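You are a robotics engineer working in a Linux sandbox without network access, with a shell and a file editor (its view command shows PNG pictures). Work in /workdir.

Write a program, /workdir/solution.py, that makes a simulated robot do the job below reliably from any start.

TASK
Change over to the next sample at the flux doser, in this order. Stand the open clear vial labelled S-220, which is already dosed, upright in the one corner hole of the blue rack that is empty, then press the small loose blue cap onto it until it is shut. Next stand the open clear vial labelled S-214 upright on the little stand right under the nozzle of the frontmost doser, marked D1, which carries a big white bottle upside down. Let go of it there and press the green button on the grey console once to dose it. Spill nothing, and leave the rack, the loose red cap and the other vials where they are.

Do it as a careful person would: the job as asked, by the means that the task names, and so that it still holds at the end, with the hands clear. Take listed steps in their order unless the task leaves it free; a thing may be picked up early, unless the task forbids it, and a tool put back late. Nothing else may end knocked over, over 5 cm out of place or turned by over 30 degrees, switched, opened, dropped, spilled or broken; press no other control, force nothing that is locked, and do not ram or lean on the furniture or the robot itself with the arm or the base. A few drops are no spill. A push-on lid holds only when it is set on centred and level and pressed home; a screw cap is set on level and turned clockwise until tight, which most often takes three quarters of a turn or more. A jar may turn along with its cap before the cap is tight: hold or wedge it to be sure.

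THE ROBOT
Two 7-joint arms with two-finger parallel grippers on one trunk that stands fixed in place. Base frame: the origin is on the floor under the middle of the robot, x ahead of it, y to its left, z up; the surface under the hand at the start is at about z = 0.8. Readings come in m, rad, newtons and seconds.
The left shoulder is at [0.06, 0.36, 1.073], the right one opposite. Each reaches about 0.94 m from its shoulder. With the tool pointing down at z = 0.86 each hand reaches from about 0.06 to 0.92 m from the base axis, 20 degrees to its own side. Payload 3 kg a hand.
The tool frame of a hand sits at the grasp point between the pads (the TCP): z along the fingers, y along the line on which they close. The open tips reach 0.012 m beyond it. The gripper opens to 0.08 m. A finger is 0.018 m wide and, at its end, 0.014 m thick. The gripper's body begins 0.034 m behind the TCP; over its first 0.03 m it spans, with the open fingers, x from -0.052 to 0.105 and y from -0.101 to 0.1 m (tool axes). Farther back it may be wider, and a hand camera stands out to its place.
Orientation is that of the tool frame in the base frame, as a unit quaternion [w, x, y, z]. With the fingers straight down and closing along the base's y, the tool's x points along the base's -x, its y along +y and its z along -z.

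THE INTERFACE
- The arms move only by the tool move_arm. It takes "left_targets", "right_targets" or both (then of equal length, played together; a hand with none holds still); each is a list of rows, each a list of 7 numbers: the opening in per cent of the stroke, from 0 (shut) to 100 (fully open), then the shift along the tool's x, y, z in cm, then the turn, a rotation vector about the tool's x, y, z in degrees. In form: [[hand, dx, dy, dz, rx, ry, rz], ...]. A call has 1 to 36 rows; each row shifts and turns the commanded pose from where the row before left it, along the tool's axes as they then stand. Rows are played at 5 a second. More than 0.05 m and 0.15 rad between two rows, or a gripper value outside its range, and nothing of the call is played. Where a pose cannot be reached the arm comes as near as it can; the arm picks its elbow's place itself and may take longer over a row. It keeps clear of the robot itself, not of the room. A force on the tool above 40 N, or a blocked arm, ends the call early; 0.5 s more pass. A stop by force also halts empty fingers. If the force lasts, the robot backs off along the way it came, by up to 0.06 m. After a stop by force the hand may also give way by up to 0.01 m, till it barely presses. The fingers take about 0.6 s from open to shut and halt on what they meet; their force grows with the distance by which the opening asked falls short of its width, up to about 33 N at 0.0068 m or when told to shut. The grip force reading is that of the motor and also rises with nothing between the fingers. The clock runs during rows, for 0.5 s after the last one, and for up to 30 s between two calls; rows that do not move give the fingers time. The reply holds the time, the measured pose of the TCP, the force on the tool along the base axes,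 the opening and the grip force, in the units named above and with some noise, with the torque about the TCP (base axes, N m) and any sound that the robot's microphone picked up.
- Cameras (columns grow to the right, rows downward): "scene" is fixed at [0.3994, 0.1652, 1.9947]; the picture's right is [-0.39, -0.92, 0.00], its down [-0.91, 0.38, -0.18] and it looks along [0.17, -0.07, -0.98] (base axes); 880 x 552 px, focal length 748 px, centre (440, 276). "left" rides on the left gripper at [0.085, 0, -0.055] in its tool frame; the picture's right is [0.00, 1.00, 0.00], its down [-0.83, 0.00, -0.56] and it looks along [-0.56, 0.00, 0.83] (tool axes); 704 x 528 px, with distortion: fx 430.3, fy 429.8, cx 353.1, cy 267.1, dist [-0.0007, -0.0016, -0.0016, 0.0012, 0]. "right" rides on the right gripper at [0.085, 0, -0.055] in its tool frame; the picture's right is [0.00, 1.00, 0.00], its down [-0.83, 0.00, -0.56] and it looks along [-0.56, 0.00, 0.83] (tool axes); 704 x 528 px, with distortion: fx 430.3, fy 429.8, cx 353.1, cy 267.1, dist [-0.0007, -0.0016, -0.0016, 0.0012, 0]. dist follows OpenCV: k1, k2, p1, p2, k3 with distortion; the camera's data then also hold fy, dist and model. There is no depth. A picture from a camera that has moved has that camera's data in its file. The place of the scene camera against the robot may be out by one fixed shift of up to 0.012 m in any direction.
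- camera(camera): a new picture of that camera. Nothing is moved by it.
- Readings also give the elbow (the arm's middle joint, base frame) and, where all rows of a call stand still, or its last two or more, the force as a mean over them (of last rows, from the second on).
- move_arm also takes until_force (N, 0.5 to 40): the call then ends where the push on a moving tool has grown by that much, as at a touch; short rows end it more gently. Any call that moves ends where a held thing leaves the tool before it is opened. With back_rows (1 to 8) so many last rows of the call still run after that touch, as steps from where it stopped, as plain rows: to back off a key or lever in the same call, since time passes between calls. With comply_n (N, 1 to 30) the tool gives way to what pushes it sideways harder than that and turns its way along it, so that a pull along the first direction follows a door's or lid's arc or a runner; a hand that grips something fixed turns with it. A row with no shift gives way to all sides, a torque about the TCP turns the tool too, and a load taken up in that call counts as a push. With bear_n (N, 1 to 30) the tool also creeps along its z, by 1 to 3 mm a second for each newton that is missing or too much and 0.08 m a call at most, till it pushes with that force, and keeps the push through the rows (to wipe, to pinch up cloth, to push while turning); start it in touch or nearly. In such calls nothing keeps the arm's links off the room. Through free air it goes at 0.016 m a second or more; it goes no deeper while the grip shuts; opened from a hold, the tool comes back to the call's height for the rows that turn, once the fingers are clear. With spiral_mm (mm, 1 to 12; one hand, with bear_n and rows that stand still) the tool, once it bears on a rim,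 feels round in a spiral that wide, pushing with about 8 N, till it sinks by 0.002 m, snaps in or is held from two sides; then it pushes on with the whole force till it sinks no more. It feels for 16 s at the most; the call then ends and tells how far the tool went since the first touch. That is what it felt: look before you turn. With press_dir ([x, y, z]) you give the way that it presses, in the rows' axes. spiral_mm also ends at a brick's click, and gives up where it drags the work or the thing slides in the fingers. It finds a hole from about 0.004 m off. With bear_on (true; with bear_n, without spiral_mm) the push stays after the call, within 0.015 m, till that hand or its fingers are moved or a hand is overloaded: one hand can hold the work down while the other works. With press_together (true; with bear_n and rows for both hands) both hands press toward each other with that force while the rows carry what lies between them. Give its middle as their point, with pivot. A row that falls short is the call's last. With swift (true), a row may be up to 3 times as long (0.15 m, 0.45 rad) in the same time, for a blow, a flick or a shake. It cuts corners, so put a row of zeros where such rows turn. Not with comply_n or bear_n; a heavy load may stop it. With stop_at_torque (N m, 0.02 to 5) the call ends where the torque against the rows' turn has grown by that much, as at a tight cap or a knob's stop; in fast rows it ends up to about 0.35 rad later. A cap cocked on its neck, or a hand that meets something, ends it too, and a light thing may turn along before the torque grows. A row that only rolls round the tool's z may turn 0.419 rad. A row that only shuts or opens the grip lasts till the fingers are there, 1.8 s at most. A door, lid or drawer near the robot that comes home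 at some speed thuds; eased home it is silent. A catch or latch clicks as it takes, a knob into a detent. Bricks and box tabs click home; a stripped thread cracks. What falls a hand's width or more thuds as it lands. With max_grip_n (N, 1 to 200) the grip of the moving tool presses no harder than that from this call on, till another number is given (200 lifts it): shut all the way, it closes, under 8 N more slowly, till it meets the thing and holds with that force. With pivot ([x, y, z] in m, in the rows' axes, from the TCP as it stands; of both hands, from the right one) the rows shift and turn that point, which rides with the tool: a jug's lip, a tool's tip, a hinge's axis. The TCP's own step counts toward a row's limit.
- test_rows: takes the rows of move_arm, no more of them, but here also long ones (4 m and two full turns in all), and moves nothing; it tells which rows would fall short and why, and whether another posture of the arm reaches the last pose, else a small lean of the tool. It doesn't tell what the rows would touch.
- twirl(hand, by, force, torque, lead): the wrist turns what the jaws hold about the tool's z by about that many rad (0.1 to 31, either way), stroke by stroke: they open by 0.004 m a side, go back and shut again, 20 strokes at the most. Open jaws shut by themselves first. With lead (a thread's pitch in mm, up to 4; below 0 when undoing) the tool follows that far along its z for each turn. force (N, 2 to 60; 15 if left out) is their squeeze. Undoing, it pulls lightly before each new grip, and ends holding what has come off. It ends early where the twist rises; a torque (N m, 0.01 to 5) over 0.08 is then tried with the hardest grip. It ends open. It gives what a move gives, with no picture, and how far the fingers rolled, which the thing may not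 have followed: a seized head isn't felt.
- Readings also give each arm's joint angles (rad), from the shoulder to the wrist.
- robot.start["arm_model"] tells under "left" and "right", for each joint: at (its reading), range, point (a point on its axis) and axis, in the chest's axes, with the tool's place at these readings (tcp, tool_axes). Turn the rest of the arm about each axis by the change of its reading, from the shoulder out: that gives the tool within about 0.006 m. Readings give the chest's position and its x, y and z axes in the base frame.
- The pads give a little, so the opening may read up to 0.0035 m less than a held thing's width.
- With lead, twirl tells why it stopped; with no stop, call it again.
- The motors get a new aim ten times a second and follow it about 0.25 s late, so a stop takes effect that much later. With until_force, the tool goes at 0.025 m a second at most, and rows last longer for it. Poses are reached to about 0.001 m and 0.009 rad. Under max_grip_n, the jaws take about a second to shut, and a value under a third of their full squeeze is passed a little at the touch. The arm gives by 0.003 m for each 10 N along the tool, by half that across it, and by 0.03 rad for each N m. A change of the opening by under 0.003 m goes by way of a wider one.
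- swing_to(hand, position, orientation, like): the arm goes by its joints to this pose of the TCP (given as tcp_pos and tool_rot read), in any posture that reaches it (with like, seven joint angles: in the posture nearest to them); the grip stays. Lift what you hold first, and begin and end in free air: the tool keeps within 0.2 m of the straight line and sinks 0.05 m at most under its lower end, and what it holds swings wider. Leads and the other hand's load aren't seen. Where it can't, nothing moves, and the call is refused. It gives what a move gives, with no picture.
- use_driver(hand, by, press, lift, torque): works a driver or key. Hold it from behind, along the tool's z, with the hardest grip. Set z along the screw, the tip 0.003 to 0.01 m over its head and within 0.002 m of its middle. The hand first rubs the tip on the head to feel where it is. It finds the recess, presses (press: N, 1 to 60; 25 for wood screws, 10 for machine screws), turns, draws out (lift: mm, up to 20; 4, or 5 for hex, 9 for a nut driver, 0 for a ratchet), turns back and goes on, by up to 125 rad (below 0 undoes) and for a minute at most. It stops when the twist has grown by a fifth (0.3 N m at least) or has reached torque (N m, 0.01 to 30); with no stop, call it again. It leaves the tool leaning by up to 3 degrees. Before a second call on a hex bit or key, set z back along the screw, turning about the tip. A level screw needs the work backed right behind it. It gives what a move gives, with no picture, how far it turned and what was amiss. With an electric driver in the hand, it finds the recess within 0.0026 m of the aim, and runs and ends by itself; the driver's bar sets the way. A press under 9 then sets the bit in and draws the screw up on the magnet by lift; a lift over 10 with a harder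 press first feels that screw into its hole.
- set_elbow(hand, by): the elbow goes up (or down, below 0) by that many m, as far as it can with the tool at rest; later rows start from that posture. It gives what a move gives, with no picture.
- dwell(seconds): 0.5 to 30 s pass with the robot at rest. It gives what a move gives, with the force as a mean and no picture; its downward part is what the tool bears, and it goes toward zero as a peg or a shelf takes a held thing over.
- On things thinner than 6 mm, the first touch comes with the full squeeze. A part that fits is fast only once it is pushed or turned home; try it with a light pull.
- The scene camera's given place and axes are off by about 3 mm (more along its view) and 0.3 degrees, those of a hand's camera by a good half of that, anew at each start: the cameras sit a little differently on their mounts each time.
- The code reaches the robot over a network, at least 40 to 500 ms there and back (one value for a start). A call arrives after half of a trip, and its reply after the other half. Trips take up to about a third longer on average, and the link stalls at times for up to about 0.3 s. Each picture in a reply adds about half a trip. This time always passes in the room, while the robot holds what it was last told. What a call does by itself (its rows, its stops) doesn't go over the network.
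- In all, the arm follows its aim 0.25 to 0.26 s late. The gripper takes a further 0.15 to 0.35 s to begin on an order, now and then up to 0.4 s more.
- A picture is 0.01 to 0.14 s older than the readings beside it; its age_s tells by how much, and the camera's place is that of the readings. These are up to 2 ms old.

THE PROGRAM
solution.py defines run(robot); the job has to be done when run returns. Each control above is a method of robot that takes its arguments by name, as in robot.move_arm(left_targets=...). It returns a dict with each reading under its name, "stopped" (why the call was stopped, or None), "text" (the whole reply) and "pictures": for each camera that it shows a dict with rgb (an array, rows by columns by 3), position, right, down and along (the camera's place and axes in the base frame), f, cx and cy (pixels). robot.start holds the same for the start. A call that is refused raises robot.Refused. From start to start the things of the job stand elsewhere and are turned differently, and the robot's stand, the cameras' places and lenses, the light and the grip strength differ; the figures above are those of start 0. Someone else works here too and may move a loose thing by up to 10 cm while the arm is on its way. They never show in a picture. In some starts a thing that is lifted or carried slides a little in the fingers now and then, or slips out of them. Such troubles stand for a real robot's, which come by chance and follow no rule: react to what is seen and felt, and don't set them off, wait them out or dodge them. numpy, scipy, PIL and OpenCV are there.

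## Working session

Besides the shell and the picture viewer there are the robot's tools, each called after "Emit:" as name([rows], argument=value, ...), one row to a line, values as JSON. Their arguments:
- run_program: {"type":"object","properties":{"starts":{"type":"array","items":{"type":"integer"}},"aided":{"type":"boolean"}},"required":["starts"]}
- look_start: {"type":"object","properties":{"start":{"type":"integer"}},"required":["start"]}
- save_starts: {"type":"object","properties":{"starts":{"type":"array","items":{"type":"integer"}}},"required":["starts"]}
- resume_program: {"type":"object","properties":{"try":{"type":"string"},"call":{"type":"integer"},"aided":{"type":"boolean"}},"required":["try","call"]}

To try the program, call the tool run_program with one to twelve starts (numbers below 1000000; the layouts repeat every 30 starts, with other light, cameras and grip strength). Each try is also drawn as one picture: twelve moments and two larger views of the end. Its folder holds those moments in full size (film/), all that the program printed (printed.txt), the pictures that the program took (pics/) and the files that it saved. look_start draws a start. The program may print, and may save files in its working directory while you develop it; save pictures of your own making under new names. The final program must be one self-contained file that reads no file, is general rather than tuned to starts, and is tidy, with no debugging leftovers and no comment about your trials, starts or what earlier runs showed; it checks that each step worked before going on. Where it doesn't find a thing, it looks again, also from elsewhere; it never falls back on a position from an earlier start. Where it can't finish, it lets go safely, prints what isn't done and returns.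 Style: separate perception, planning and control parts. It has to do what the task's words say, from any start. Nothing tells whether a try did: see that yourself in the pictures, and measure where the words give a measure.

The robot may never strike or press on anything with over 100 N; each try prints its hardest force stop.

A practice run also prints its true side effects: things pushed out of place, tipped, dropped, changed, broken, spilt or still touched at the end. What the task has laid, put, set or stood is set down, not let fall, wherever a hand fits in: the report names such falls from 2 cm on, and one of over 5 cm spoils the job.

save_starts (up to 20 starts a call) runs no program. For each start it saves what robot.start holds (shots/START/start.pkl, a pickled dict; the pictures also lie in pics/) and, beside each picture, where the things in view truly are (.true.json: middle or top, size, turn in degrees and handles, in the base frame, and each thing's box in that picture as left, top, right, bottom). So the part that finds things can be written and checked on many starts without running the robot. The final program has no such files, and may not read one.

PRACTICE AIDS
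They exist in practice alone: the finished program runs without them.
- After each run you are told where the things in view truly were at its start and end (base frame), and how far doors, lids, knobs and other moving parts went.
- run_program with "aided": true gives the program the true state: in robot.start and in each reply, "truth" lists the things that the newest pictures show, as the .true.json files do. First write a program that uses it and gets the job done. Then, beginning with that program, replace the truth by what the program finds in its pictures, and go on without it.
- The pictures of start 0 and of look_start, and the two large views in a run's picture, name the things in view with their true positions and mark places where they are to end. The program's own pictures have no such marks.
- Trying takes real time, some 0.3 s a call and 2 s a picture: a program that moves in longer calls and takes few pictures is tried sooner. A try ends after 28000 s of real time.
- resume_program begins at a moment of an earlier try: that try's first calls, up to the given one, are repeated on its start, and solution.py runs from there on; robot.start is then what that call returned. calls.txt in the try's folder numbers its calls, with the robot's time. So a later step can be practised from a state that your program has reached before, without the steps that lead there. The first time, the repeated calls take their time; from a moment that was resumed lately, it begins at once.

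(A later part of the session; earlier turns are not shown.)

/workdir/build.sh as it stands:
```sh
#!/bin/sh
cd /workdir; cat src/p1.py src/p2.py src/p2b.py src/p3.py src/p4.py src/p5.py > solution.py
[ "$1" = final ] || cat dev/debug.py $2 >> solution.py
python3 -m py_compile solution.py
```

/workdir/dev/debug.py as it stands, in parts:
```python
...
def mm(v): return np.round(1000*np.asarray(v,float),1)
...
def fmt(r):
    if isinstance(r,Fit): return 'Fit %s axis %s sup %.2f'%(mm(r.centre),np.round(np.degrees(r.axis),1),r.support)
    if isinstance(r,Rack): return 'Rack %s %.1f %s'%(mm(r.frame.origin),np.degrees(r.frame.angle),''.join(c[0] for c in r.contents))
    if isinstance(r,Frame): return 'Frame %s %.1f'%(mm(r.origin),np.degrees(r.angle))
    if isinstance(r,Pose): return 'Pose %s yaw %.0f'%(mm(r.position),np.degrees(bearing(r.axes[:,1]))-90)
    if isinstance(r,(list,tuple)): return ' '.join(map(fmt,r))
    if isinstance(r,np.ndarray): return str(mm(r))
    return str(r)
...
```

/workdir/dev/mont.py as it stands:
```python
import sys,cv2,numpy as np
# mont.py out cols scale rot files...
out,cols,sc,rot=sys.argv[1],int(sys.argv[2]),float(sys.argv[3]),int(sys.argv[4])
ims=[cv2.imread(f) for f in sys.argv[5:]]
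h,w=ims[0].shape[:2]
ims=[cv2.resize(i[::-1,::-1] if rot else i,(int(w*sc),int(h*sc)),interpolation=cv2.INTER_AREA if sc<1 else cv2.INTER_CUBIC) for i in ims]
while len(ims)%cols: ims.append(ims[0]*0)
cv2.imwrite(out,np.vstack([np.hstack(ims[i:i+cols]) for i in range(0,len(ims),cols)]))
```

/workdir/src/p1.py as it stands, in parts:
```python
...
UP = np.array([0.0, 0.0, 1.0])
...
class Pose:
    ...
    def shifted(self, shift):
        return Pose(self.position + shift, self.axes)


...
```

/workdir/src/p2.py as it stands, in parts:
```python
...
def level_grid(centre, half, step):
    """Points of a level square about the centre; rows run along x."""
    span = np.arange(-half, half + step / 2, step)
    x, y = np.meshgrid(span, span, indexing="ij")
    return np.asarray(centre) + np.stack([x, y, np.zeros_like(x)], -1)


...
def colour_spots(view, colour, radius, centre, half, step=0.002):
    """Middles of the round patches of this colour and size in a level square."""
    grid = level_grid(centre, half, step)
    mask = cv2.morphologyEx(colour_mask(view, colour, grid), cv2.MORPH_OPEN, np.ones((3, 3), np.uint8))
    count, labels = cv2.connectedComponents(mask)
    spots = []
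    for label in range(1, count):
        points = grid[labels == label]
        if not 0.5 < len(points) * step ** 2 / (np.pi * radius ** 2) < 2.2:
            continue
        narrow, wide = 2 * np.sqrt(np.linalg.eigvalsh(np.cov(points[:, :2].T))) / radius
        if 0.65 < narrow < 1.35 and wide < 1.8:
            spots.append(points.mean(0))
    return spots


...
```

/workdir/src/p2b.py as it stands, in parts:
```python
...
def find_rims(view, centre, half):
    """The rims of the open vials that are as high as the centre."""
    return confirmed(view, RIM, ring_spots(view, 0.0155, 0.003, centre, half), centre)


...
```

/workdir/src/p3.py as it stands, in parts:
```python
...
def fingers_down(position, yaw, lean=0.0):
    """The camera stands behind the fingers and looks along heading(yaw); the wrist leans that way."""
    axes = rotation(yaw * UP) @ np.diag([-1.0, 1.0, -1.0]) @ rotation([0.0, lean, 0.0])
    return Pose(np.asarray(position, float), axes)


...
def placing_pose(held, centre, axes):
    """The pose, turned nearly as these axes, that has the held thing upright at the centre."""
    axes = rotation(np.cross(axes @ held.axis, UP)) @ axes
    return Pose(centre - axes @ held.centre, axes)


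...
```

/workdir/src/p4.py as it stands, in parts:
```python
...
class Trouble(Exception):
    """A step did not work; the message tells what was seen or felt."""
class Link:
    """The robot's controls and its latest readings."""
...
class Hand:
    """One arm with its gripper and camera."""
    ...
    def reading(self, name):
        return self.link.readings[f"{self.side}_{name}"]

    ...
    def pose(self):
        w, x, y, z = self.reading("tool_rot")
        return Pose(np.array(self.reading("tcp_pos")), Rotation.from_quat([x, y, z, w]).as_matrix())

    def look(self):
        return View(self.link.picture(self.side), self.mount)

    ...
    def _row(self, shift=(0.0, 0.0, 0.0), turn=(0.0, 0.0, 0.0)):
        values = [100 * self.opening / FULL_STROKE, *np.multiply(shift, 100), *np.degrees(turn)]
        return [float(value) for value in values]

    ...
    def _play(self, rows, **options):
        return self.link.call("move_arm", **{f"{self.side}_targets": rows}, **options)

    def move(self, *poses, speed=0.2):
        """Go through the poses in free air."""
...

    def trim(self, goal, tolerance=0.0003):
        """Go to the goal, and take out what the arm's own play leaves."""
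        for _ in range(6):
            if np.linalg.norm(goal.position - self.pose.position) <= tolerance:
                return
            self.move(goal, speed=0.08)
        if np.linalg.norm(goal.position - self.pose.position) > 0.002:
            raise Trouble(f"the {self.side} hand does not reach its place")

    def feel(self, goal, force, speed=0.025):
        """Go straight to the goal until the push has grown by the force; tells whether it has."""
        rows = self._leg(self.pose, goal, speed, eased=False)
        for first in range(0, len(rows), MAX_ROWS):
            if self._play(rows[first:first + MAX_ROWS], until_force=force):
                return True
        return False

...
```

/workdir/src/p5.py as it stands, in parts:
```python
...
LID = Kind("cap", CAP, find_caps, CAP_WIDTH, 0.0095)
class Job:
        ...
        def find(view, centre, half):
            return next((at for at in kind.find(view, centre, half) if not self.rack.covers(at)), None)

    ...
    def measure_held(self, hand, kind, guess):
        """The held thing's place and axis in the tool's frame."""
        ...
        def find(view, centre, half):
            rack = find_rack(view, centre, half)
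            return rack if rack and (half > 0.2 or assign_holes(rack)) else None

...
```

View /workdir/runs/010_start0/film.png

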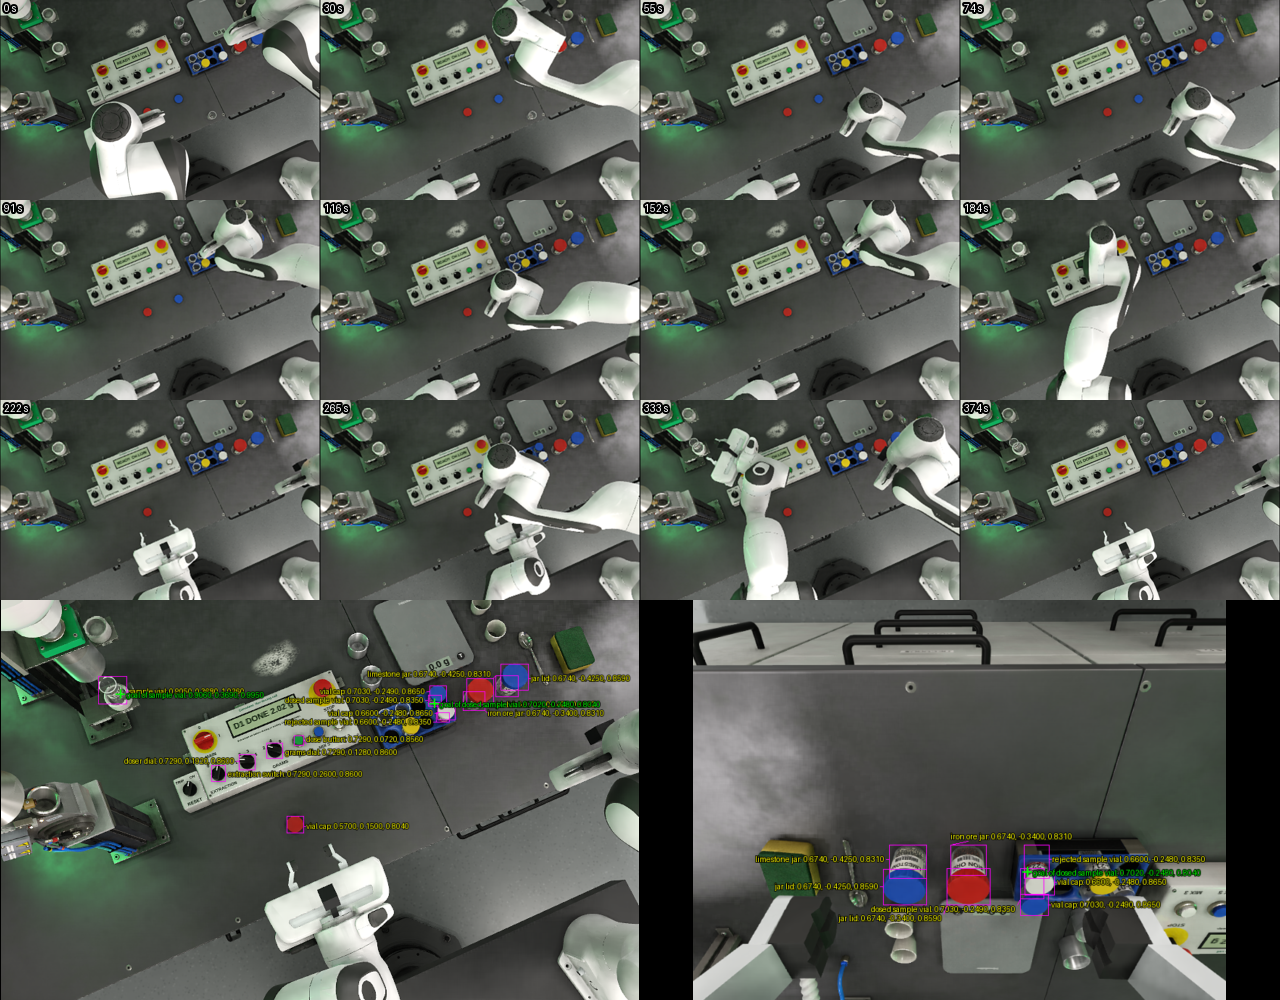

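```bash
cd /workdir; grep -v "^     T" runs/010_start0/log.txt | awk '/^184.2/{f=1} f' | cut -c1-170; grep "^165.5" runs/010_start0/log.txt; sed -n 60,66p runs/010_start0/calls.txt | cut -c1-300; ls runs/010_start0/pics | tr '\n' ' '
```

```text
184.2 find_stand>calibrate>move l 24 [733.2  78.4 939.7] w 80.0 F [0.2 0.6 0. ]  
  pic 21 left
188.5 find_stand>calibrate>move l 15 [663.3  78.3 935.3] w 80.0 F [-0.6 -0.8  0.3]  
  pic 22 left
191.9 find_stand>calibrate>move l 10 [747.8  51.7 979.4] w 80.0 F [ 0.2 -0.4 -0.5]  
  pic 23 left
196.1 find_stand>calibrate>move l 14 [720.9  20.5 941.2] w 80.0 F [0.  0.4 0.2]  
  pic 24 left
   find_mount [-0.4 -1.9  3.7  0.3  2.3 -1.6] 251
205.0 find_stand>move l 28 [ 479.7   79.1 1119.1] w 80.0 F [-0.7 -0.7  0.6]  
209.7 find_stand>move l 19 [ 480.    78.6 1119.2] w 80.0 F [-0.2  0.   0. ]  
213.3 find_stand>move l 14 [ 780.4  252.8 1101.1] w 80.0 F [ 0.8 -0.2 -0.9]  
  pic 25 left
   find_cups [905.6 369.7 997. ] [1055.4  360.5  997. ]
216.8 find_stand>move l 8 [ 840.6  307.2 1069.4] w 80.0 F [ 0.5 -0.5  0.3]  
  pic 26 left
   find_cups [905.5 369.7 997. ]
222.3 find_stand>move l 20 [ 460.2  148.8 1100.9] w 80.0 F [-0.1 -0.5 -0.7]  
223.9 load_doser>pick>locate>look_down>set_opening r 2 [ 419.8 -351.4 1101.9] w 79.8 F [ 0.  -0.1  0.4]  
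229.2 pick>locate>look_down>travel>move r 22 [645.5 -86.1 991. ] w 79.8 F [ 0.1 -0.6  0.4]  
  pic 27 right
   find_rims [ 659.  -121.8  865. ]
   roomy_pose Pose [ 659.  -121.8  861. ] yaw 48
     room 3.3
235.1 load_doser>pick>travel>move r 21 [ 658.7 -119.5  910.3] w 79.8 F [-0.2 -0.3 -0.8]  
  pic 28 right
   find_rims [ 659.1 -121.3  865. ]
237.6 load_doser>pick>set_opening r 2 [ 658.6 -119.6  910.3] w 41.1 F [-0.7 -0.2 -0.1]  
239.8 load_doser>pick>trim>move r 7 [ 659.8 -122.1  884.2] w 41.1 F [ 0.2  0.  -0.5]  
241.1 load_doser>pick>trim>move r 2 [ 659.  -120.7  882.7] w 41.1 F [-1.2  0.  -0.4]  
242.4 load_doser>pick>trim>move r 2 [ 659.2 -122.   882.9] w 41.1 F [-0.1  0.4  0.4]  
243.6 load_doser>pick>trim>move r 2 [ 658.8 -120.6  883. ] w 41.1 F [-0.5  0.2  0.1]  
244.9 load_doser>pick>trim>move r 2 [ 659.2 -120.9  882.9] w 41.1 F [-0.1  0.3  0.4]  
246.8 load_doser>pick>feel r 5 [ 658.3 -122.1  861.2] w 41.1 F [-0.4  0.5  0.5] 4 
248.0 load_doser>pick>trim>move r 2 [ 659.3 -121.3  860.6] w 41.1 F [-0.8 -0.6  0.3]  
249.9 load_doser>pick>grip r 3 [ 659.2 -121.3  860.6] w 31.0 F [ 0.8 -0.8  0.5]  
252.7 load_doser>pick>move r 10 [ 659.2 -121.2  960.5] w 30.9 F [ 0.2 -0.1 -0.6]  
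255.4 load_doser>move l 9 [ 479.1   29.4 1044.8] w 80.0 F [-0.4 -0.1 -0.1]  
257.1 load_doser>set_opening l 2 [ 479.2   29.6 1044.9] w 51.2 F [ 0.3  0.3 -0.6]  
259.9 load_doser>move r 10 [ 581.  -170.1 1072.9] w 30.9 F [-0.5  0.8 -0.7]  
  pic 29 right
   fit_freely Fit [ 580.7 -169.2 1077.6] axis [-0.5  1.3 57.3] sup 0.99
   measure_held Fit [-0.2  0.9 -4.7] axis [ -0.1   1.4 -57.3] sup 0.99
   placing_pose Pose [ 580.3   29.2 1071.3] yaw 33
265.1 load_doser>trim>move r 18 [ 582.1   28.9 1070.8] w 30.9 F [ 0.3 -0.7  0.3]  
266.4 load_doser>trim>move r 2 [ 580.    29.5 1070.7] w 30.9 F [-0.2  0.4  0. ]  
267.7 load_doser>trim>move r 2 [ 580.3   28.6 1072. ] w 30.9 F [ 0.2 -0.8 -1. ]  
268.9 load_doser>trim>move r 2 [ 580.3   29.9 1071. ] w 30.9 F [-0.2  0.1 -0.1]  
270.2 load_doser>trim>move r 2 [ 579.9   28.9 1071.2] w 30.9 F [-0.1 -0.6  0.4]  
271.5 load_doser>trim>move r 2 [ 580.2   29.4 1071.4] w 30.9 F [ 0.3 -0.2  0.3]  
274.1 load_doser>trim>move l 9 [ 540.2   31.2 1044.7] w 51.2 F [0.8 0.6 0.8]  
275.4 load_doser>trim>move l 2 [ 539.6   29.9 1044.7] w 51.2 F [-0.6 -0.6 -0.3]  
276.7 load_doser>trim>move l 2 [ 539.6   30.  1044.7] w 51.2 F [-0.4  0.5 -0.1]  
279.3 load_doser>feel l 9 [ 580.7   29.5 1045.1] w 51.2 F [-0.6 -0.1  0.4] 4 
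280.6 load_doser>trim>move l 2 [ 579.5   30.3 1045. ] w 51.2 F [-0.1  0.1  0.4]  
281.9 load_doser>trim>move l 2 [ 580.7   29.9 1045.2] w 51.2 F [-0.6 -0.4 -0.4]  
283.1 load_doser>trim>move l 2 [ 579.6   30.2 1044.2] w 51.2 F [-0.5 -0.1  0.4]  
284.4 load_doser>trim>move l 2 [ 579.3   29.7 1044.9] w 51.2 F [0.1 0.5 0.5]  
285.7 load_doser>trim>move l 2 [ 580.6   29.9 1045.4] w 51.2 F [-0.9  0.4  0.8]  
286.9 load_doser>trim>move l 2 [ 579.7   30.2 1045.3] w 51.2 F [0.2 0.6 0.2]  
288.8 load_doser>grip l 3 [ 579.7   29.7 1045.2] w 28.6 F [ 0.4 -3.4  0. ]  
290.5 load_doser>set_opening r 2 [ 580.7   29.3 1071.4] w 46.7 F [-0.3 -1.   0. ]  
292.9 load_doser>move r 8 [ 579.5   29.4 1112. ] w 46.7 F [0.1 0.4 0. ]  
296.2 load_doser>move r 12 [ 530.7 -220.  1111.8] w 46.7 F [0.2 0.7 0.1]  
302.4 load_doser>move l 27 [ 862.2  326.5 1047. ] w 28.8 F [-0.5  0.2 -0.7]  
  pic 30 left
   fit_freely Fit [ 863.   327.2 1080.2] axis [-0.  -0.3 57.3] sup 0.92
   measure_held Fit [33.2  0.   0.8] axis [57.3  0.1 -0.6] sup 0.92
   placing_pose Pose [ 904.7  368.8 1022.8] yaw -135
305.3 load_doser>trim>move l 6 [ 869.3  335.1 1046.3] w 28.8 F [ 0.7 -0.5  0.7]  
306.6 load_doser>trim>move l 2 [ 869.2  333.4 1047.3] w 28.8 F [ 0.2  0.1 -0.2]  
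307.8 load_doser>trim>move l 2 [ 869.3  333.2 1046.3] w 28.8 F [ 1.1  0.1 -0.2]  
309.1 load_doser>trim>move l 2 [ 869.1  333.4 1047.6] w 28.8 F [-0.6  0.7  0.1]  
310.3 load_doser>trim>move l 2 [ 869.8  333.1 1047.2] w 28.8 F [-0.4  0.7 -0.1]  
311.6 load_doser>trim>move l 2 [ 869.6  334.3 1046.6] w 28.8 F [ 0.9  0.1 -1.3]  
314.5 load_doser>feel l 10 [ 904.3  369.6 1046.1] w 28.8 F [-0.9 -0.3 -1.2] 3 
315.7 load_doser>trim>move l 2 [ 904.8  368.  1047.6] w 28.8 F [-0.4 -0.4  0.2]  
317.0 load_doser>trim>move l 2 [ 905.3  368.9 1046.3] w 28.8 F [-0.5  0.  -0.1]  
318.2 load_doser>trim>move l 2 [ 904.4  369.3 1046.6] w 28.8 F [ 0.3 -0.9 -0.3]  
319.5 load_doser>trim>move l 2 [ 904.   368.4 1047.5] w 28.8 F [ 1.  -0.1  1. ]  
320.8 load_doser>trim>move l 2 [ 905.1  368.4 1046.6] w 28.8 F [-0.2 -0.6  0.1]  
322.1 load_doser>trim>move l 2 [ 904.6  369.9 1046.5] w 28.8 F [-0.2  0.   0.4]  
323.7 load_doser>set_down>feel l 4 [ 904.8  368.3 1027.1] w 28.8 F [-0.9 -0.6  0.5] 3 
325.6 load_doser>set_down>feel l 11 [ 904.2  367.7 1023.6] w 28.8 F [-0.5  0.8  0.4] 2.5 stopped in row 5 (left hand): the force on the tool changed by as much as was ask
327.4 load_doser>set_down>set_opening l 2 [ 904.2  367.7 1023.5] w 50.5 F [-0.4  0.3  0.3]  
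330.3 load_doser>move l 10 [ 869.2  331.7 1023.7] w 50.5 F [0.3 0.2 0.4]  
332.5 load_doser>move l 7 [ 841.1  306.4 1070.1] w 50.5 F [ 0.1 -0.3 -0.4]  
  pic 31 left
   find_rims [ 905.6  368.2 1056. ]
338.0 load_doser>move l 20 [ 460.3  151.7 1099.4] w 50.5 F [-0.3  0.2  0. ]  
339.9 dose>set_opening r 2 [ 530.7 -220.  1112. ] w 0.0 F [-0.1  0.5  0.1]  
345.1 dose>travel>move r 22 [731.8  75.4 893.4] w 0.0 F [0.  0.  0.5]  
347.2 dose>trim>move r 6 [730.5  74.4 879.2] w 0.0 F [ 0.5  0.4 -0.2]  
348.4 dose>trim>move r 2 [730.8  75.4 879.4] w 0.0 F [ 0.8  0.6 -0.1]  
351.8 dose>feel r 12 [731.1  75.1 870.6] w 0.0 F [ 1.1 -0.2  3. ] 10 stopped in row 12 (right hand): the force on the tool changed by as much as was asked; the commanded 
354.2 dose>move r 8 [731.5  75.6 922.7] w 0.0 F [ 1.   0.2 -0.1]  
356.1 dose>set_opening r 2 [731.6  75.5 922.5] w 79.9 F [ 0.6 -0.1  0.8]  
  pic 32 right
358.9 _run_module_as_main>_run_code>dose r 0 [731.6  75.5 922.6] w 79.9 F [-0.4  0.3  0.8]  
  pic 33 right
361.8 _run_module_as_main>_run_code>dose r 0 [731.6  75.6 922.6] w 79.9 F [-0.3 -0.1  0.2]  
  pic 34 right
364.6 _run_module_as_main>_run_code>dose r 0 [731.6  75.5 922.6] w 79.9 F [ 0.3 -0.2 -0.1]  
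  pic 35 right
367.5 _run_module_as_main>_run_code>dose r 0 [731.6  75.5 922.6] w 79.9 F [ 0.5 -0.1  0. ]  
373.4 dose>travel>move r 25 [ 418.6 -350.4 1101.1] w 79.9 F [-0.6 -0.1 -0.3]  
165.5 cap_vial>feel r 20 [ 702.1 -249.6  875.4] w 35.5 F [0.8 0.2 1.3] 20 stopped in row 17 (right hand): the force on the tool changed by as much as was asked; the commanded pose now lies on the row's line, as far along as the tool got heard: snap
60 133.4 s camera
61 135.3 s move_arm
62 137.5 s move_arm
63 138.8 s move_arm
64 140.7 s move_arm
65 142.5 s move_arm
66 146.0 s move_arm
000_left.json 000_left.png 000_right.json 000_right.png 000_scene.json 000_scene.png 004_right.json 004_right.png 006_right.json 006_right.png 009_right.json 009_right.png 011_right.json 011_right.png 014_right.json 014_right.png 016_right.json 016_right.png 019_right.json 019_right.png 022_right.json 022_right.png 024_right.json 024_right.png 047_right.json 047_right.png 061_right.json 061_right.png 065_right.json 065_right.png 067_right.json 067_right.png 070_right.json 070_right.png 073_right.json 073_right.png 075_right.json 075_right.png 078_right.json 078_right.png 088_right.json 088_right.png 089_right.json 089_right.png 098_right.json 098_right.png 102_right.json 102_right.png 107_left.json 107_left.png 109_left.json 109_left.png 111_left.json 111_left.png 114_left.json 114_left.png 119_left.json 119_left.png 121_left.json 121_left.png 126_right.json 126_right.png 129_right.json 129_right.png 144_right.json 144_right.png 169_left.json 169_left.png 190_left.json 190_left.png 200_right.json 200_right.png 202_right.json 202_right.png 204_right.json 204_right.png 206_right.json 206_right.png 
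```

```bash
cd /workdir; grep -o "^[0-9.]* \|heard.*" runs/010_start0/log.txt | grep -B1 heard; grep "^351.8" runs/010_start0/log.txt; cd runs/010_start0/pics; python3 ../../../dev/mont.py /tmp/m.png 3 0.8 1 200_right.png 206_right.png 169_left.png 190_left.png 102_right.png 129_right.png; python3 - <<'E'
import pickle
d=pickle.load(open('/workdir/shots/0/start.pkl','rb')); print([k for k in d])
E
```

```text
165.5 
heard: snap
--
351.8 
heard: click
351.8 dose>feel r 12 [731.1  75.1 870.6] w 0.0 F [ 1.1 -0.2  3. ] 10 stopped in row 12 (right hand): the force on the tool changed by as much as was asked; the commanded pose now lies on the row's line, as far along as the tool got heard: click
['stopped', 'text', 'time_s', 'left_tcp_pos', 'left_tool_rot', 'left_contact_force', 'left_ft_torque', 'left_grip_width', 'left_grasp_force', 'left_joint angles', 'left_elbow', 'right_tcp_pos', 'right_tool_rot', 'right_contact_force', 'right_ft_torque', 'right_grip_width', 'right_grasp_force', 'right_joint angles', 'right_elbow', 'chest position', 'chest axes', 'pictures', 'arm_model']
```

View /tmp/m.png

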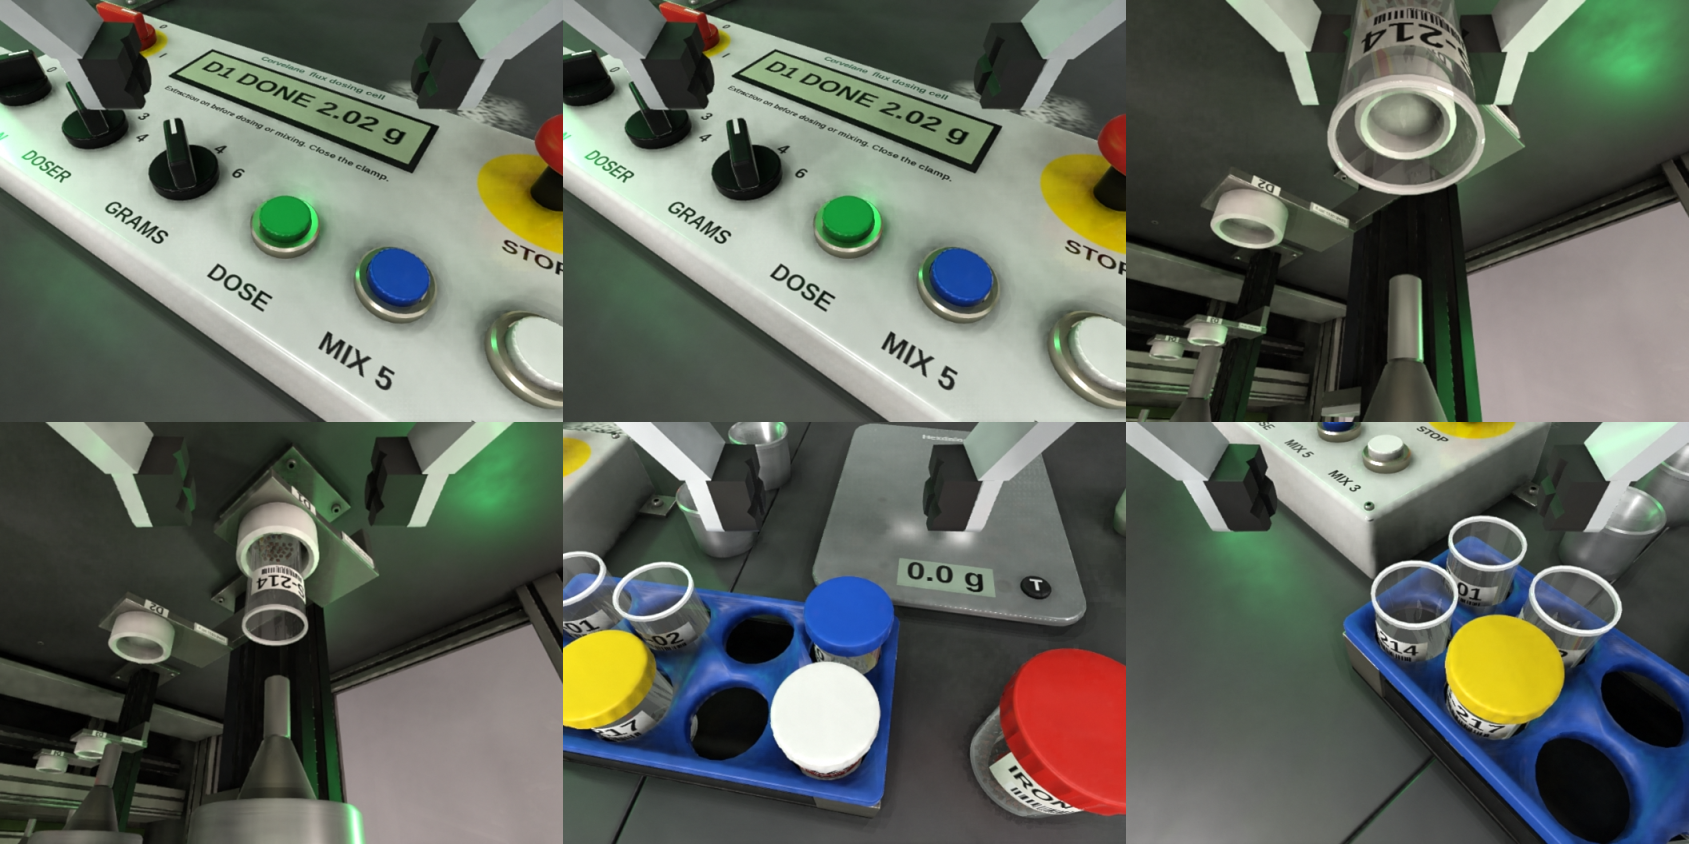

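```bash
cd /workdir; grep -n "find_mount" runs/010_start0/log.txt; sed -n 66,80p runs/010_start0/calls.txt; cat > dev/x1.py <<'E'

def run(robot):
    L=Link(robot); h=Hand(L,'right'); h.opening=0.0; P0=h.pose; rng=np.random.default_rng(0)
    for gain in(1.0,0.7,0.5,0.35):
        E=[]
        for k in range(5):
            G=Pose(P0.position+np.r_[rng.uniform(-.02,.02,2),0.0 if k%2 else 0.03],P0.axes); h.move(G,speed=0.08); e=[]
            for i in range(6):
                d=G.position-h.pose.position; e.append(np.hypot(*d[:2])); h._play([h._row(h.pose.axes.T@d*gain),h._row()])
            E.append(e)
        print(gain,'mean',mm(np.mean(E,0)),'max',mm(np.max(E,0)))
    for k in range(3):
        h.move(P0.shifted([0.01*k,0.0,0.02])); a=h.pose.position; o=[]
        for i in range(8):
            h._play([h._row([0,0,0.001])]*2); o.append(mm(h.pose.position-a))
        print(*o)
E
./build.sh dev dev/x1.py
```

```text
32:   find_mount [ 0.3 -1.2  0.6 -3.9 -0.3 -0.4] 241
263:   find_mount [-0.4 -1.9  3.7  0.3  2.3 -1.6] 251
66 146.0 s move_arm
67 151.3 s move_arm
68 151.7 s camera
69 152.4 s camera
70 155.1 s move_arm
71 156.3 s move_arm
72 157.6 s move_arm
73 158.9 s move_arm
74 160.1 s move_arm
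75 161.4 s move_arm
76 165.5 s move_arm
77 165.9 s camera
78 167.7 s move_arm
79 170.2 s move_arm
80 170.5 s camera
```

Emit:
resume_program(try="010_start0", call=67)

```text
start 0: the program ran to its end; ended at 382 s after 167 calls; force stops 0; side effects: sample/cap is still touched; picture: runs/011_start0/film.png
truly, at the start (base frame, m): dosed sample vial middle [0.442, -0.095, 0.831], turned -150.0 degrees; corner blue rack well top [0.702, -0.248, 0.804], turned -90.0 degrees; sample vial middle [0.66, -0.122, 0.835], turned -90.0 degrees; first doser stand top [0.906, 0.369, 0.995], turned -90.0 degrees; dose button middle [0.729, 0.072, 0.856], slid to -0.0 (shut 0.0, open 0.004); front mixer clamp middle [0.671, 0.484, 1.268], turned to 0.0 degrees (shut 0.0, open 155.0); front mixer cup middle [0.682, 0.483, 1.206], turned to 0.0 degrees (shut 0.0, open 360.0); vial cap middle [0.66, -0.248, 0.865], turned -90.0 degrees; vial cap middle [0.66, -0.164, 0.865], turned -90.0 degrees; jar lid middle [0.674, -0.34, 0.859], turned -90.0 degrees; rejected sample vial middle [0.66, -0.248, 0.835], turned -90.0 degrees; sample vial middle [0.66, -0.164, 0.835], turned -90.0 degrees
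truly, at the end (base frame, m): dosed sample vial middle [0.702, -0.249, 0.835], turned -172.0 degrees; corner blue rack well top [0.702, -0.248, 0.804], turned -90.0 degrees; sample vial middle [0.66, -0.122, 0.835], turned -90.0 degrees; first doser stand top [0.906, 0.369, 0.995], turned -90.0 degrees; dose button middle [0.729, 0.072, 0.856], slid to -0.0 (shut 0.0, open 0.004); vial cap middle [0.722, -0.249, 0.919], turned -119.0 degrees; vial cap middle [0.66, -0.248, 0.865], turned -90.0 degrees; rejected sample vial middle [0.66, -0.248, 0.835], turned -90.0 degrees; vial cap middle [0.66, -0.164, 0.865], turned -90.0 degrees; jar lid middle [0.674, -0.34, 0.859], turned -90.0 degrees; blank vial middle [0.702, -0.164, 0.835], turned -90.0 degrees; small vial rack middle [0.681, -0.185, 0.821], turned -90.0 degrees; sample vial middle [0.66, -0.164, 0.835], turned -90.0 degrees; iron ore jar middle [0.674, -0.34, 0.831], turned -90.0 degrees; blank vial middle [0.702, -0.122, 0.835], turned -90.0 degrees; bench scale tare button middle [0.778, -0.355, 0.819], slid to -0.0 (shut 0.0, open 0.002)
truly, parts that move: dose button slides from 0 (shut) to 4 (open) mm: -0 at the start, -0 to -0 on the way, -0 at the end; front mixer clamp turns from 0 (shut) to 155 (open) degrees: 0 at the start, 0 to 0 on the way, 0 at the end; front mixer cup turns from 0 (shut) to 360 (open) degrees: 0 at the start, 0 to 0 on the way, 0 at the end; front mixer button slides from 0 (shut) to 4 (open) mm: -0 at the start, -0 to -0 on the way, -0 at the end; grams dial turns from 0 (shut) to 100 (open) degrees: 0 at the start, 0 to 0 on the way, 0 at the end; rear mixer button slides from 0 (shut) to 4 (open) mm: -0 at the start, -0 to -0 on the way, -0 at the end; doser dial turns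 from 0 (shut) to 135 (open) degrees: 0 at the start, 0 to 0 on the way, 0 at the end; emergency stop button slides from 0 (shut) to 8 (open) mm: 0 at the start, 0 to 0 on the way, 0 at the end
1.0 mean [0.8 0.6 0.6 0.6 0.7 0.5] max [1.  0.7 0.8 1.  1.3 0.8]
0.7 mean [0.5 0.4 0.5 0.6 0.5 0.4] max [1.3 1.  1.  0.8 0.9 0.8]
0.5 mean [0.5 0.5 0.4 0.3 0.3 0.3] max [0.8 0.9 0.7 0.6 0.6 0.5]
0.35 mean [0.8 0.8 0.5 0.6 0.6 0.6] max [1.4 1.5 0.7 0.8 0.8 0.8]
[-1.1  0.8 -1.6] [-1.   0.9 -3.7] [-0.2  0.7 -5.9] [-0.9  1.  -8.4] [-0.7  1.2 -9.5] [ -0.8   1.1 -12. ] [  0.3   0.7 -14.2] [ -0.3   1.  -15.9]
[ 1.  -0.2 -2.2] [ 1.4 -1.2 -3.2] [ 0.6 -0.6 -5.5] [ 1.   0.5 -7.8] [  0.8   0.6 -10.5] [  0.7  -0.8 -11.6] [  0.5  -0.6 -13.9] [  1.7  -0.7 -16.1]
[ 0.1 -0.4 -0.8] [ 0.1 -0.2 -2.9] [ 0.  -0.3 -5.1] [ 0.  -0.2 -7. ] [ 0.2 -0.2 -9.4] [ -0.9  -1.1 -10.9] [  0.4  -0.3 -13.5] [  0.1  -0.2 -14.4]
```

```bash
cd /workdir; python3 - <<'E'
s=open('src/p4.py').read()
a=s.index("    def trim("); b=s.index("    def feel(")
s=s[:a]+'''    def trim(self, goal, tolerance=0.0006):
        """Go to the goal, and take out what the arm's own play leaves."""
        for _ in range(7):
            pose = self.pose
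            miss = goal.position - pose.position
            if np.linalg.norm(miss) <= tolerance:
                return
            self.move(goal if np.linalg.norm(miss) > 0.002 else pose.shifted(miss / 2), speed=0.08)
        if np.linalg.norm(goal.position - self.pose.position) > 0.002:
            raise Trouble(f"the {self.side} hand does not reach its place")

'''+s[b:]
open('src/p4.py','w').write(s)
s=open('src/p2.py').read()
s=s.replace('''    grid = level_grid(centre, half, step)
    mask = cv2.morph''','''    grid = level_grid(centre, half + 2 * radius, step)
    mask = cv2.morph''')
s=s.replace('''        if 0.65 < narrow < 1.35 and wide < 1.8:''','''        if 0.65 < narrow < 1.35 and wide < 1.8 and np.all(np.abs(points.mean(0) - centre) <= half):''')
open('src/p2.py','w').write(s)
E
cat > dev/x1.py <<'E'

def run(robot):
    J=Job(robot); h=J.right; h.opening=0.0; h.mount=np.array([0.3,-1.2,0.6,-3.9,-0.3,-0.4])/1000; P0=h.pose
    rim=np.array([0.7016,-0.2481,0.865]); over=fingers_down(rim+0.0095*UP,np.radians(10))
    for off in OFFS:
        h.move(over.shifted(0.05*UP),speed=0.08)
        held=J.measure_held(h,LID,np.array([0,0,0.0095])); rim=find_rims(h.look(),rim,0.006)[0]
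        pose=placing_pose(held,rim,over.axes); G=pose.shifted(np.r_[off,0]/1000)
        h.trim(G.shifted(0.008*UP),0.0004)
        print(off,fmt(held),mm(rim))
        for F in (3,8,20):
            t=h.feel(G.shifted(-0.012*UP),F,speed=0.005); tx=J.link.readings['text']
            print('  ',F,t,mm(h.pose.position-pose.position),h.reading('contact_force'),h.reading('ft_torque'),tx[tx.find('heard'):][:20] if 'heard' in tx else '')
            if 'snap' in tx: print(J.link.readings.keys(),J.link.readings['stopped']); return
OFFS=[(2.5,0),(0,2.0),(-1.5,0),(0,-1.0),(0,0)]
E
./build.sh dev dev/x1.py
```

```text
(no output)
```

Emit:
resume_program(try="010_start0", call=67)

```text
start 0: the program crashed; ended at 193 s after 23 calls; force stops 0; side effects: sample/cap is still touched; picture: runs/012_start0/film.png
truly, at the start (base frame, m): dosed sample vial middle [0.442, -0.095, 0.831], turned -150.0 degrees; corner blue rack well top [0.702, -0.248, 0.804], turned -90.0 degrees; sample vial middle [0.66, -0.122, 0.835], turned -90.0 degrees; first doser stand top [0.906, 0.369, 0.995], turned -90.0 degrees; dose button middle [0.729, 0.072, 0.856], slid to -0.0 (shut 0.0, open 0.004); front mixer clamp middle [0.671, 0.484, 1.268], turned to 0.0 degrees (shut 0.0, open 155.0); front mixer cup middle [0.682, 0.483, 1.206], turned to 0.0 degrees (shut 0.0, open 360.0); vial cap middle [0.66, -0.248, 0.865], turned -90.0 degrees; vial cap middle [0.66, -0.164, 0.865], turned -90.0 degrees; jar lid middle [0.674, -0.34, 0.859], turned -90.0 degrees; rejected sample vial middle [0.66, -0.248, 0.835], turned -90.0 degrees; sample vial middle [0.66, -0.164, 0.835], turned -90.0 degrees
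truly, at the end (base frame, m): dosed sample vial middle [0.7, -0.249, 0.835], turned -172.0 degrees; corner blue rack well top [0.702, -0.248, 0.804], turned -90.0 degrees; sample vial middle [0.66, -0.122, 0.835], turned -90.0 degrees; first doser stand top [0.906, 0.369, 0.995], turned -90.0 degrees; dose button middle [0.729, 0.072, 0.856], slid to -0.0 (shut 0.0, open 0.004); vial cap middle [0.702, -0.247, 0.915], turned -115.0 degrees; vial cap middle [0.658, -0.248, 0.865], turned -90.0 degrees; rejected sample vial middle [0.658, -0.248, 0.835], turned -90.0 degrees; vial cap middle [0.66, -0.164, 0.865], turned -90.0 degrees; jar lid middle [0.674, -0.34, 0.859], turned -90.0 degrees; small vial rack middle [0.681, -0.185, 0.821], turned -90.0 degrees; blank vial middle [0.702, -0.164, 0.835], turned -90.0 degrees; sample vial middle [0.66, -0.164, 0.835], turned -90.0 degrees; iron ore jar middle [0.674, -0.34, 0.831], turned -90.0 degrees; blank vial middle [0.702, -0.122, 0.835], turned -90.0 degrees; bench scale tare button middle [0.778, -0.355, 0.819], slid to -0.0 (shut 0.0, open 0.002)
truly, parts that move: dose button slides from 0 (shut) to 4 (open) mm: -0 at the start, -0 to -0 on the way, -0 at the end; front mixer clamp turns from 0 (shut) to 155 (open) degrees: 0 at the start, 0 to 0 on the way, 0 at the end; front mixer cup turns from 0 (shut) to 360 (open) degrees: 0 at the start, 0 to 0 on the way, 0 at the end; bench scale tare button slides from 0 (shut) to 2 (open) mm: -0 at the start, -0 to -0 on the way, -0 at the end
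(2.5, 0) Fit [-0.7  0.2 10.6] axis [ -0.4  -0.2 -57.3] sup 0.99 [ 701.2 -248.5  865. ]
   3 True [2.6 0.8 4.7] [0.2, 0.2, 0.4] [-0.01, -0.01, 0.01] 
   8 True [2.8 0.7 4.5] [-0.1, 0.4, 1.6] [0.02, 0.02, -0.01] 
   20 True [ 4.  -0.2  1.6] [0.8, 0.5, 3.9] [-0.01, -0.05, 0.02] 
(0, 2.0) Fit [-10.4   0.3  15.5] axis [-19.8   1.2 -53.7] sup 0.49 [ 699.5 -248.1  865. ]
   3 True [0.5 2.3 7.3] [0.8, -0.4, 0.4] [0.02, 0.02, -0.01] 
   8 True [1.5 2.3 4.7] [0.6, 0.4, 0.3] [0.02, 0.01, -0.02] 
   20 True [1.4 2.1 4. ] [-0.1, -0.1, 2.0] [-0.01, -0.04, 0.03] 
trouble: the cap is not to be made out between the fingers
Traceback (most recent call last):
  File "solution.py", line 1040, in run
    held=J.measure_held(h,LID,np.array([0,0,0.0095])); rim=find_rims(h.look(),rim,0.006)[0]
  File "solution.py", line 1019, in w
    r=f(*a,**k)
  File "solution.py", line 807, in measure_held
    raise Trouble(f"the {kind.name} is not to be made out between the fingers")
<run_path>.Trouble: the cap is not to be made out between the fingers
```

```bash
cd /workdir; cat > dev/x1.py <<'E'

def run(robot):
    J=Job(robot); h=J.right; h.opening=0.0; h.mount=np.array([0.3,-1.2,0.6,-3.9,-0.3,-0.4])/1000; P0=h.pose
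    rim=np.array([0.7016,-0.2481,0.865]); over=fingers_down(rim+0.0095*UP,np.radians(10))
    for off in OFFS:
        h.move(over.shifted(0.05*UP),speed=0.08); v=h.look()
        held=J.measure_held(h,LID,np.array([0,0,0.0095])); rim=find_rims(v,rim,0.006)[0]
        pose=placing_pose(held,rim,over.axes); G=pose.shifted(np.r_[off,0]/1000)
        h.trim(G.shifted(0.007*UP),0.0004)
        t=h.feel(G.shifted(-0.012*UP),2.5,speed=0.004); tx=J.link.readings['text']
        print(off,mm(held.centre),np.degrees(held.axis[:2]),mm(rim),'->',t,mm(h.pose.position-pose.position),tx[tx.find('heard'):][:20] if 'heard' in tx else '')
        if 'snap' in tx: return
    for F in (5,8,11,14,17,20,25):
        t=h.feel(G.shifted(-0.012*UP),F,speed=0.004); tx=J.link.readings['text']
        print('  ',F,t,mm(h.pose.position-pose.position),h.reading('contact_force'),tx[tx.find('heard'):][:20] if 'heard' in tx else '')
        if 'snap' in tx: print([k for k in J.link.readings if 'left' not in k and 'right' not in k],J.link.readings['stopped']); return
OFFS=[(2,0),(-2,0),(0,2),(0,-2),(1.5,0),(-1.5,0),(0,1.5),(0,-1.5),(1,0),(-1,0),(0,1),(0,-1),(0,0)]
E
./build.sh dev dev/x1.py
```

```text
(no output)
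```

Emit:
resume_program(try="010_start0", call=67)

```text
start 0: the program ran to its end; ended at 214 s after 44 calls; force stops 0; side effects: sample/cap is still touched; picture: runs/013_start0/film.png
truly, at the start (base frame, m): dosed sample vial middle [0.442, -0.095, 0.831], turned -150.0 degrees; corner blue rack well top [0.702, -0.248, 0.804], turned -90.0 degrees; sample vial middle [0.66, -0.122, 0.835], turned -90.0 degrees; first doser stand top [0.906, 0.369, 0.995], turned -90.0 degrees; dose button middle [0.729, 0.072, 0.856], slid to -0.0 (shut 0.0, open 0.004); front mixer clamp middle [0.671, 0.484, 1.268], turned to 0.0 degrees (shut 0.0, open 155.0); front mixer cup middle [0.682, 0.483, 1.206], turned to 0.0 degrees (shut 0.0, open 360.0); vial cap middle [0.66, -0.248, 0.865], turned -90.0 degrees; vial cap middle [0.66, -0.164, 0.865], turned -90.0 degrees; jar lid middle [0.674, -0.34, 0.859], turned -90.0 degrees; rejected sample vial middle [0.66, -0.248, 0.835], turned -90.0 degrees; sample vial middle [0.66, -0.164, 0.835], turned -90.0 degrees
truly, at the end (base frame, m): dosed sample vial middle [0.704, -0.249, 0.835], turned -173.0 degrees; corner blue rack well top [0.702, -0.248, 0.804], turned -90.0 degrees; sample vial middle [0.66, -0.122, 0.835], turned -90.0 degrees; first doser stand top [0.906, 0.369, 0.995], turned -90.0 degrees; dose button middle [0.729, 0.072, 0.856], slid to -0.0 (shut 0.0, open 0.004); vial cap middle [0.704, -0.249, 0.866], turned -115.0 degrees; vial cap middle [0.66, -0.248, 0.865], turned -90.0 degrees; rejected sample vial middle [0.66, -0.248, 0.835], turned -90.0 degrees; small vial rack middle [0.681, -0.185, 0.821], turned -90.0 degrees; blank vial middle [0.702, -0.164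, 0.835], turned -90.0 degrees; vial cap middle [0.66, -0.164, 0.865], turned -90.0 degrees; jar lid middle [0.674, -0.34, 0.859], turned -90.0 degrees; sample vial middle [0.66, -0.164, 0.835], turned -90.0 degrees; iron ore jar middle [0.674, -0.34, 0.831], turned -90.0 degrees; blank vial middle [0.702, -0.122, 0.835], turned -90.0 degrees; bench scale tare button middle [0.778, -0.355, 0.819], slid to -0.0 (shut 0.0, open 0.002)
truly, parts that move: dose button slides from 0 (shut) to 4 (open) mm: -0 at the start, -0 to -0 on the way, -0 at the end; front mixer clamp turns from 0 (shut) to 155 (open) degrees: 0 at the start, 0 to 0 on the way, 0 at the end; front mixer cup turns from 0 (shut) to 360 (open) degrees: 0 at the start, 0 to 0 on the way, 0 at the end; bench scale tare button slides from 0 (shut) to 2 (open) mm: -0 at the start, -0 to -0 on the way, -0 at the end
(2, 0) [-0.5  0.2  9.7] [-0.57 -0.21] [ 701.1 -248.5  865. ] -> True [2.3 0.8 4.8] 
(-2, 0) [-0.4  0.6 10. ] [-0.6  -0.12] [ 701.5 -248.2  865. ] -> True [-1.6 -0.5  4.1] 
(0, 2) [-0.5  0.8  9.8] [-0.73 -0.16] [ 701.7 -248.8  865. ] -> True [-0.4  1.3  4.7] 
(0, -2) [-0.6  0.7 10.1] [-0.59 -0.07] [ 701.7 -248.7  865. ] -> True [ 0.4 -1.7  4.4] 
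(1.5, 0) [-0.8  0.4  9.7] [-0.69 -0.13] [ 701.8 -248.8  865. ] -> True [1.7 0.2 0.1] heard: snap
stopped
```

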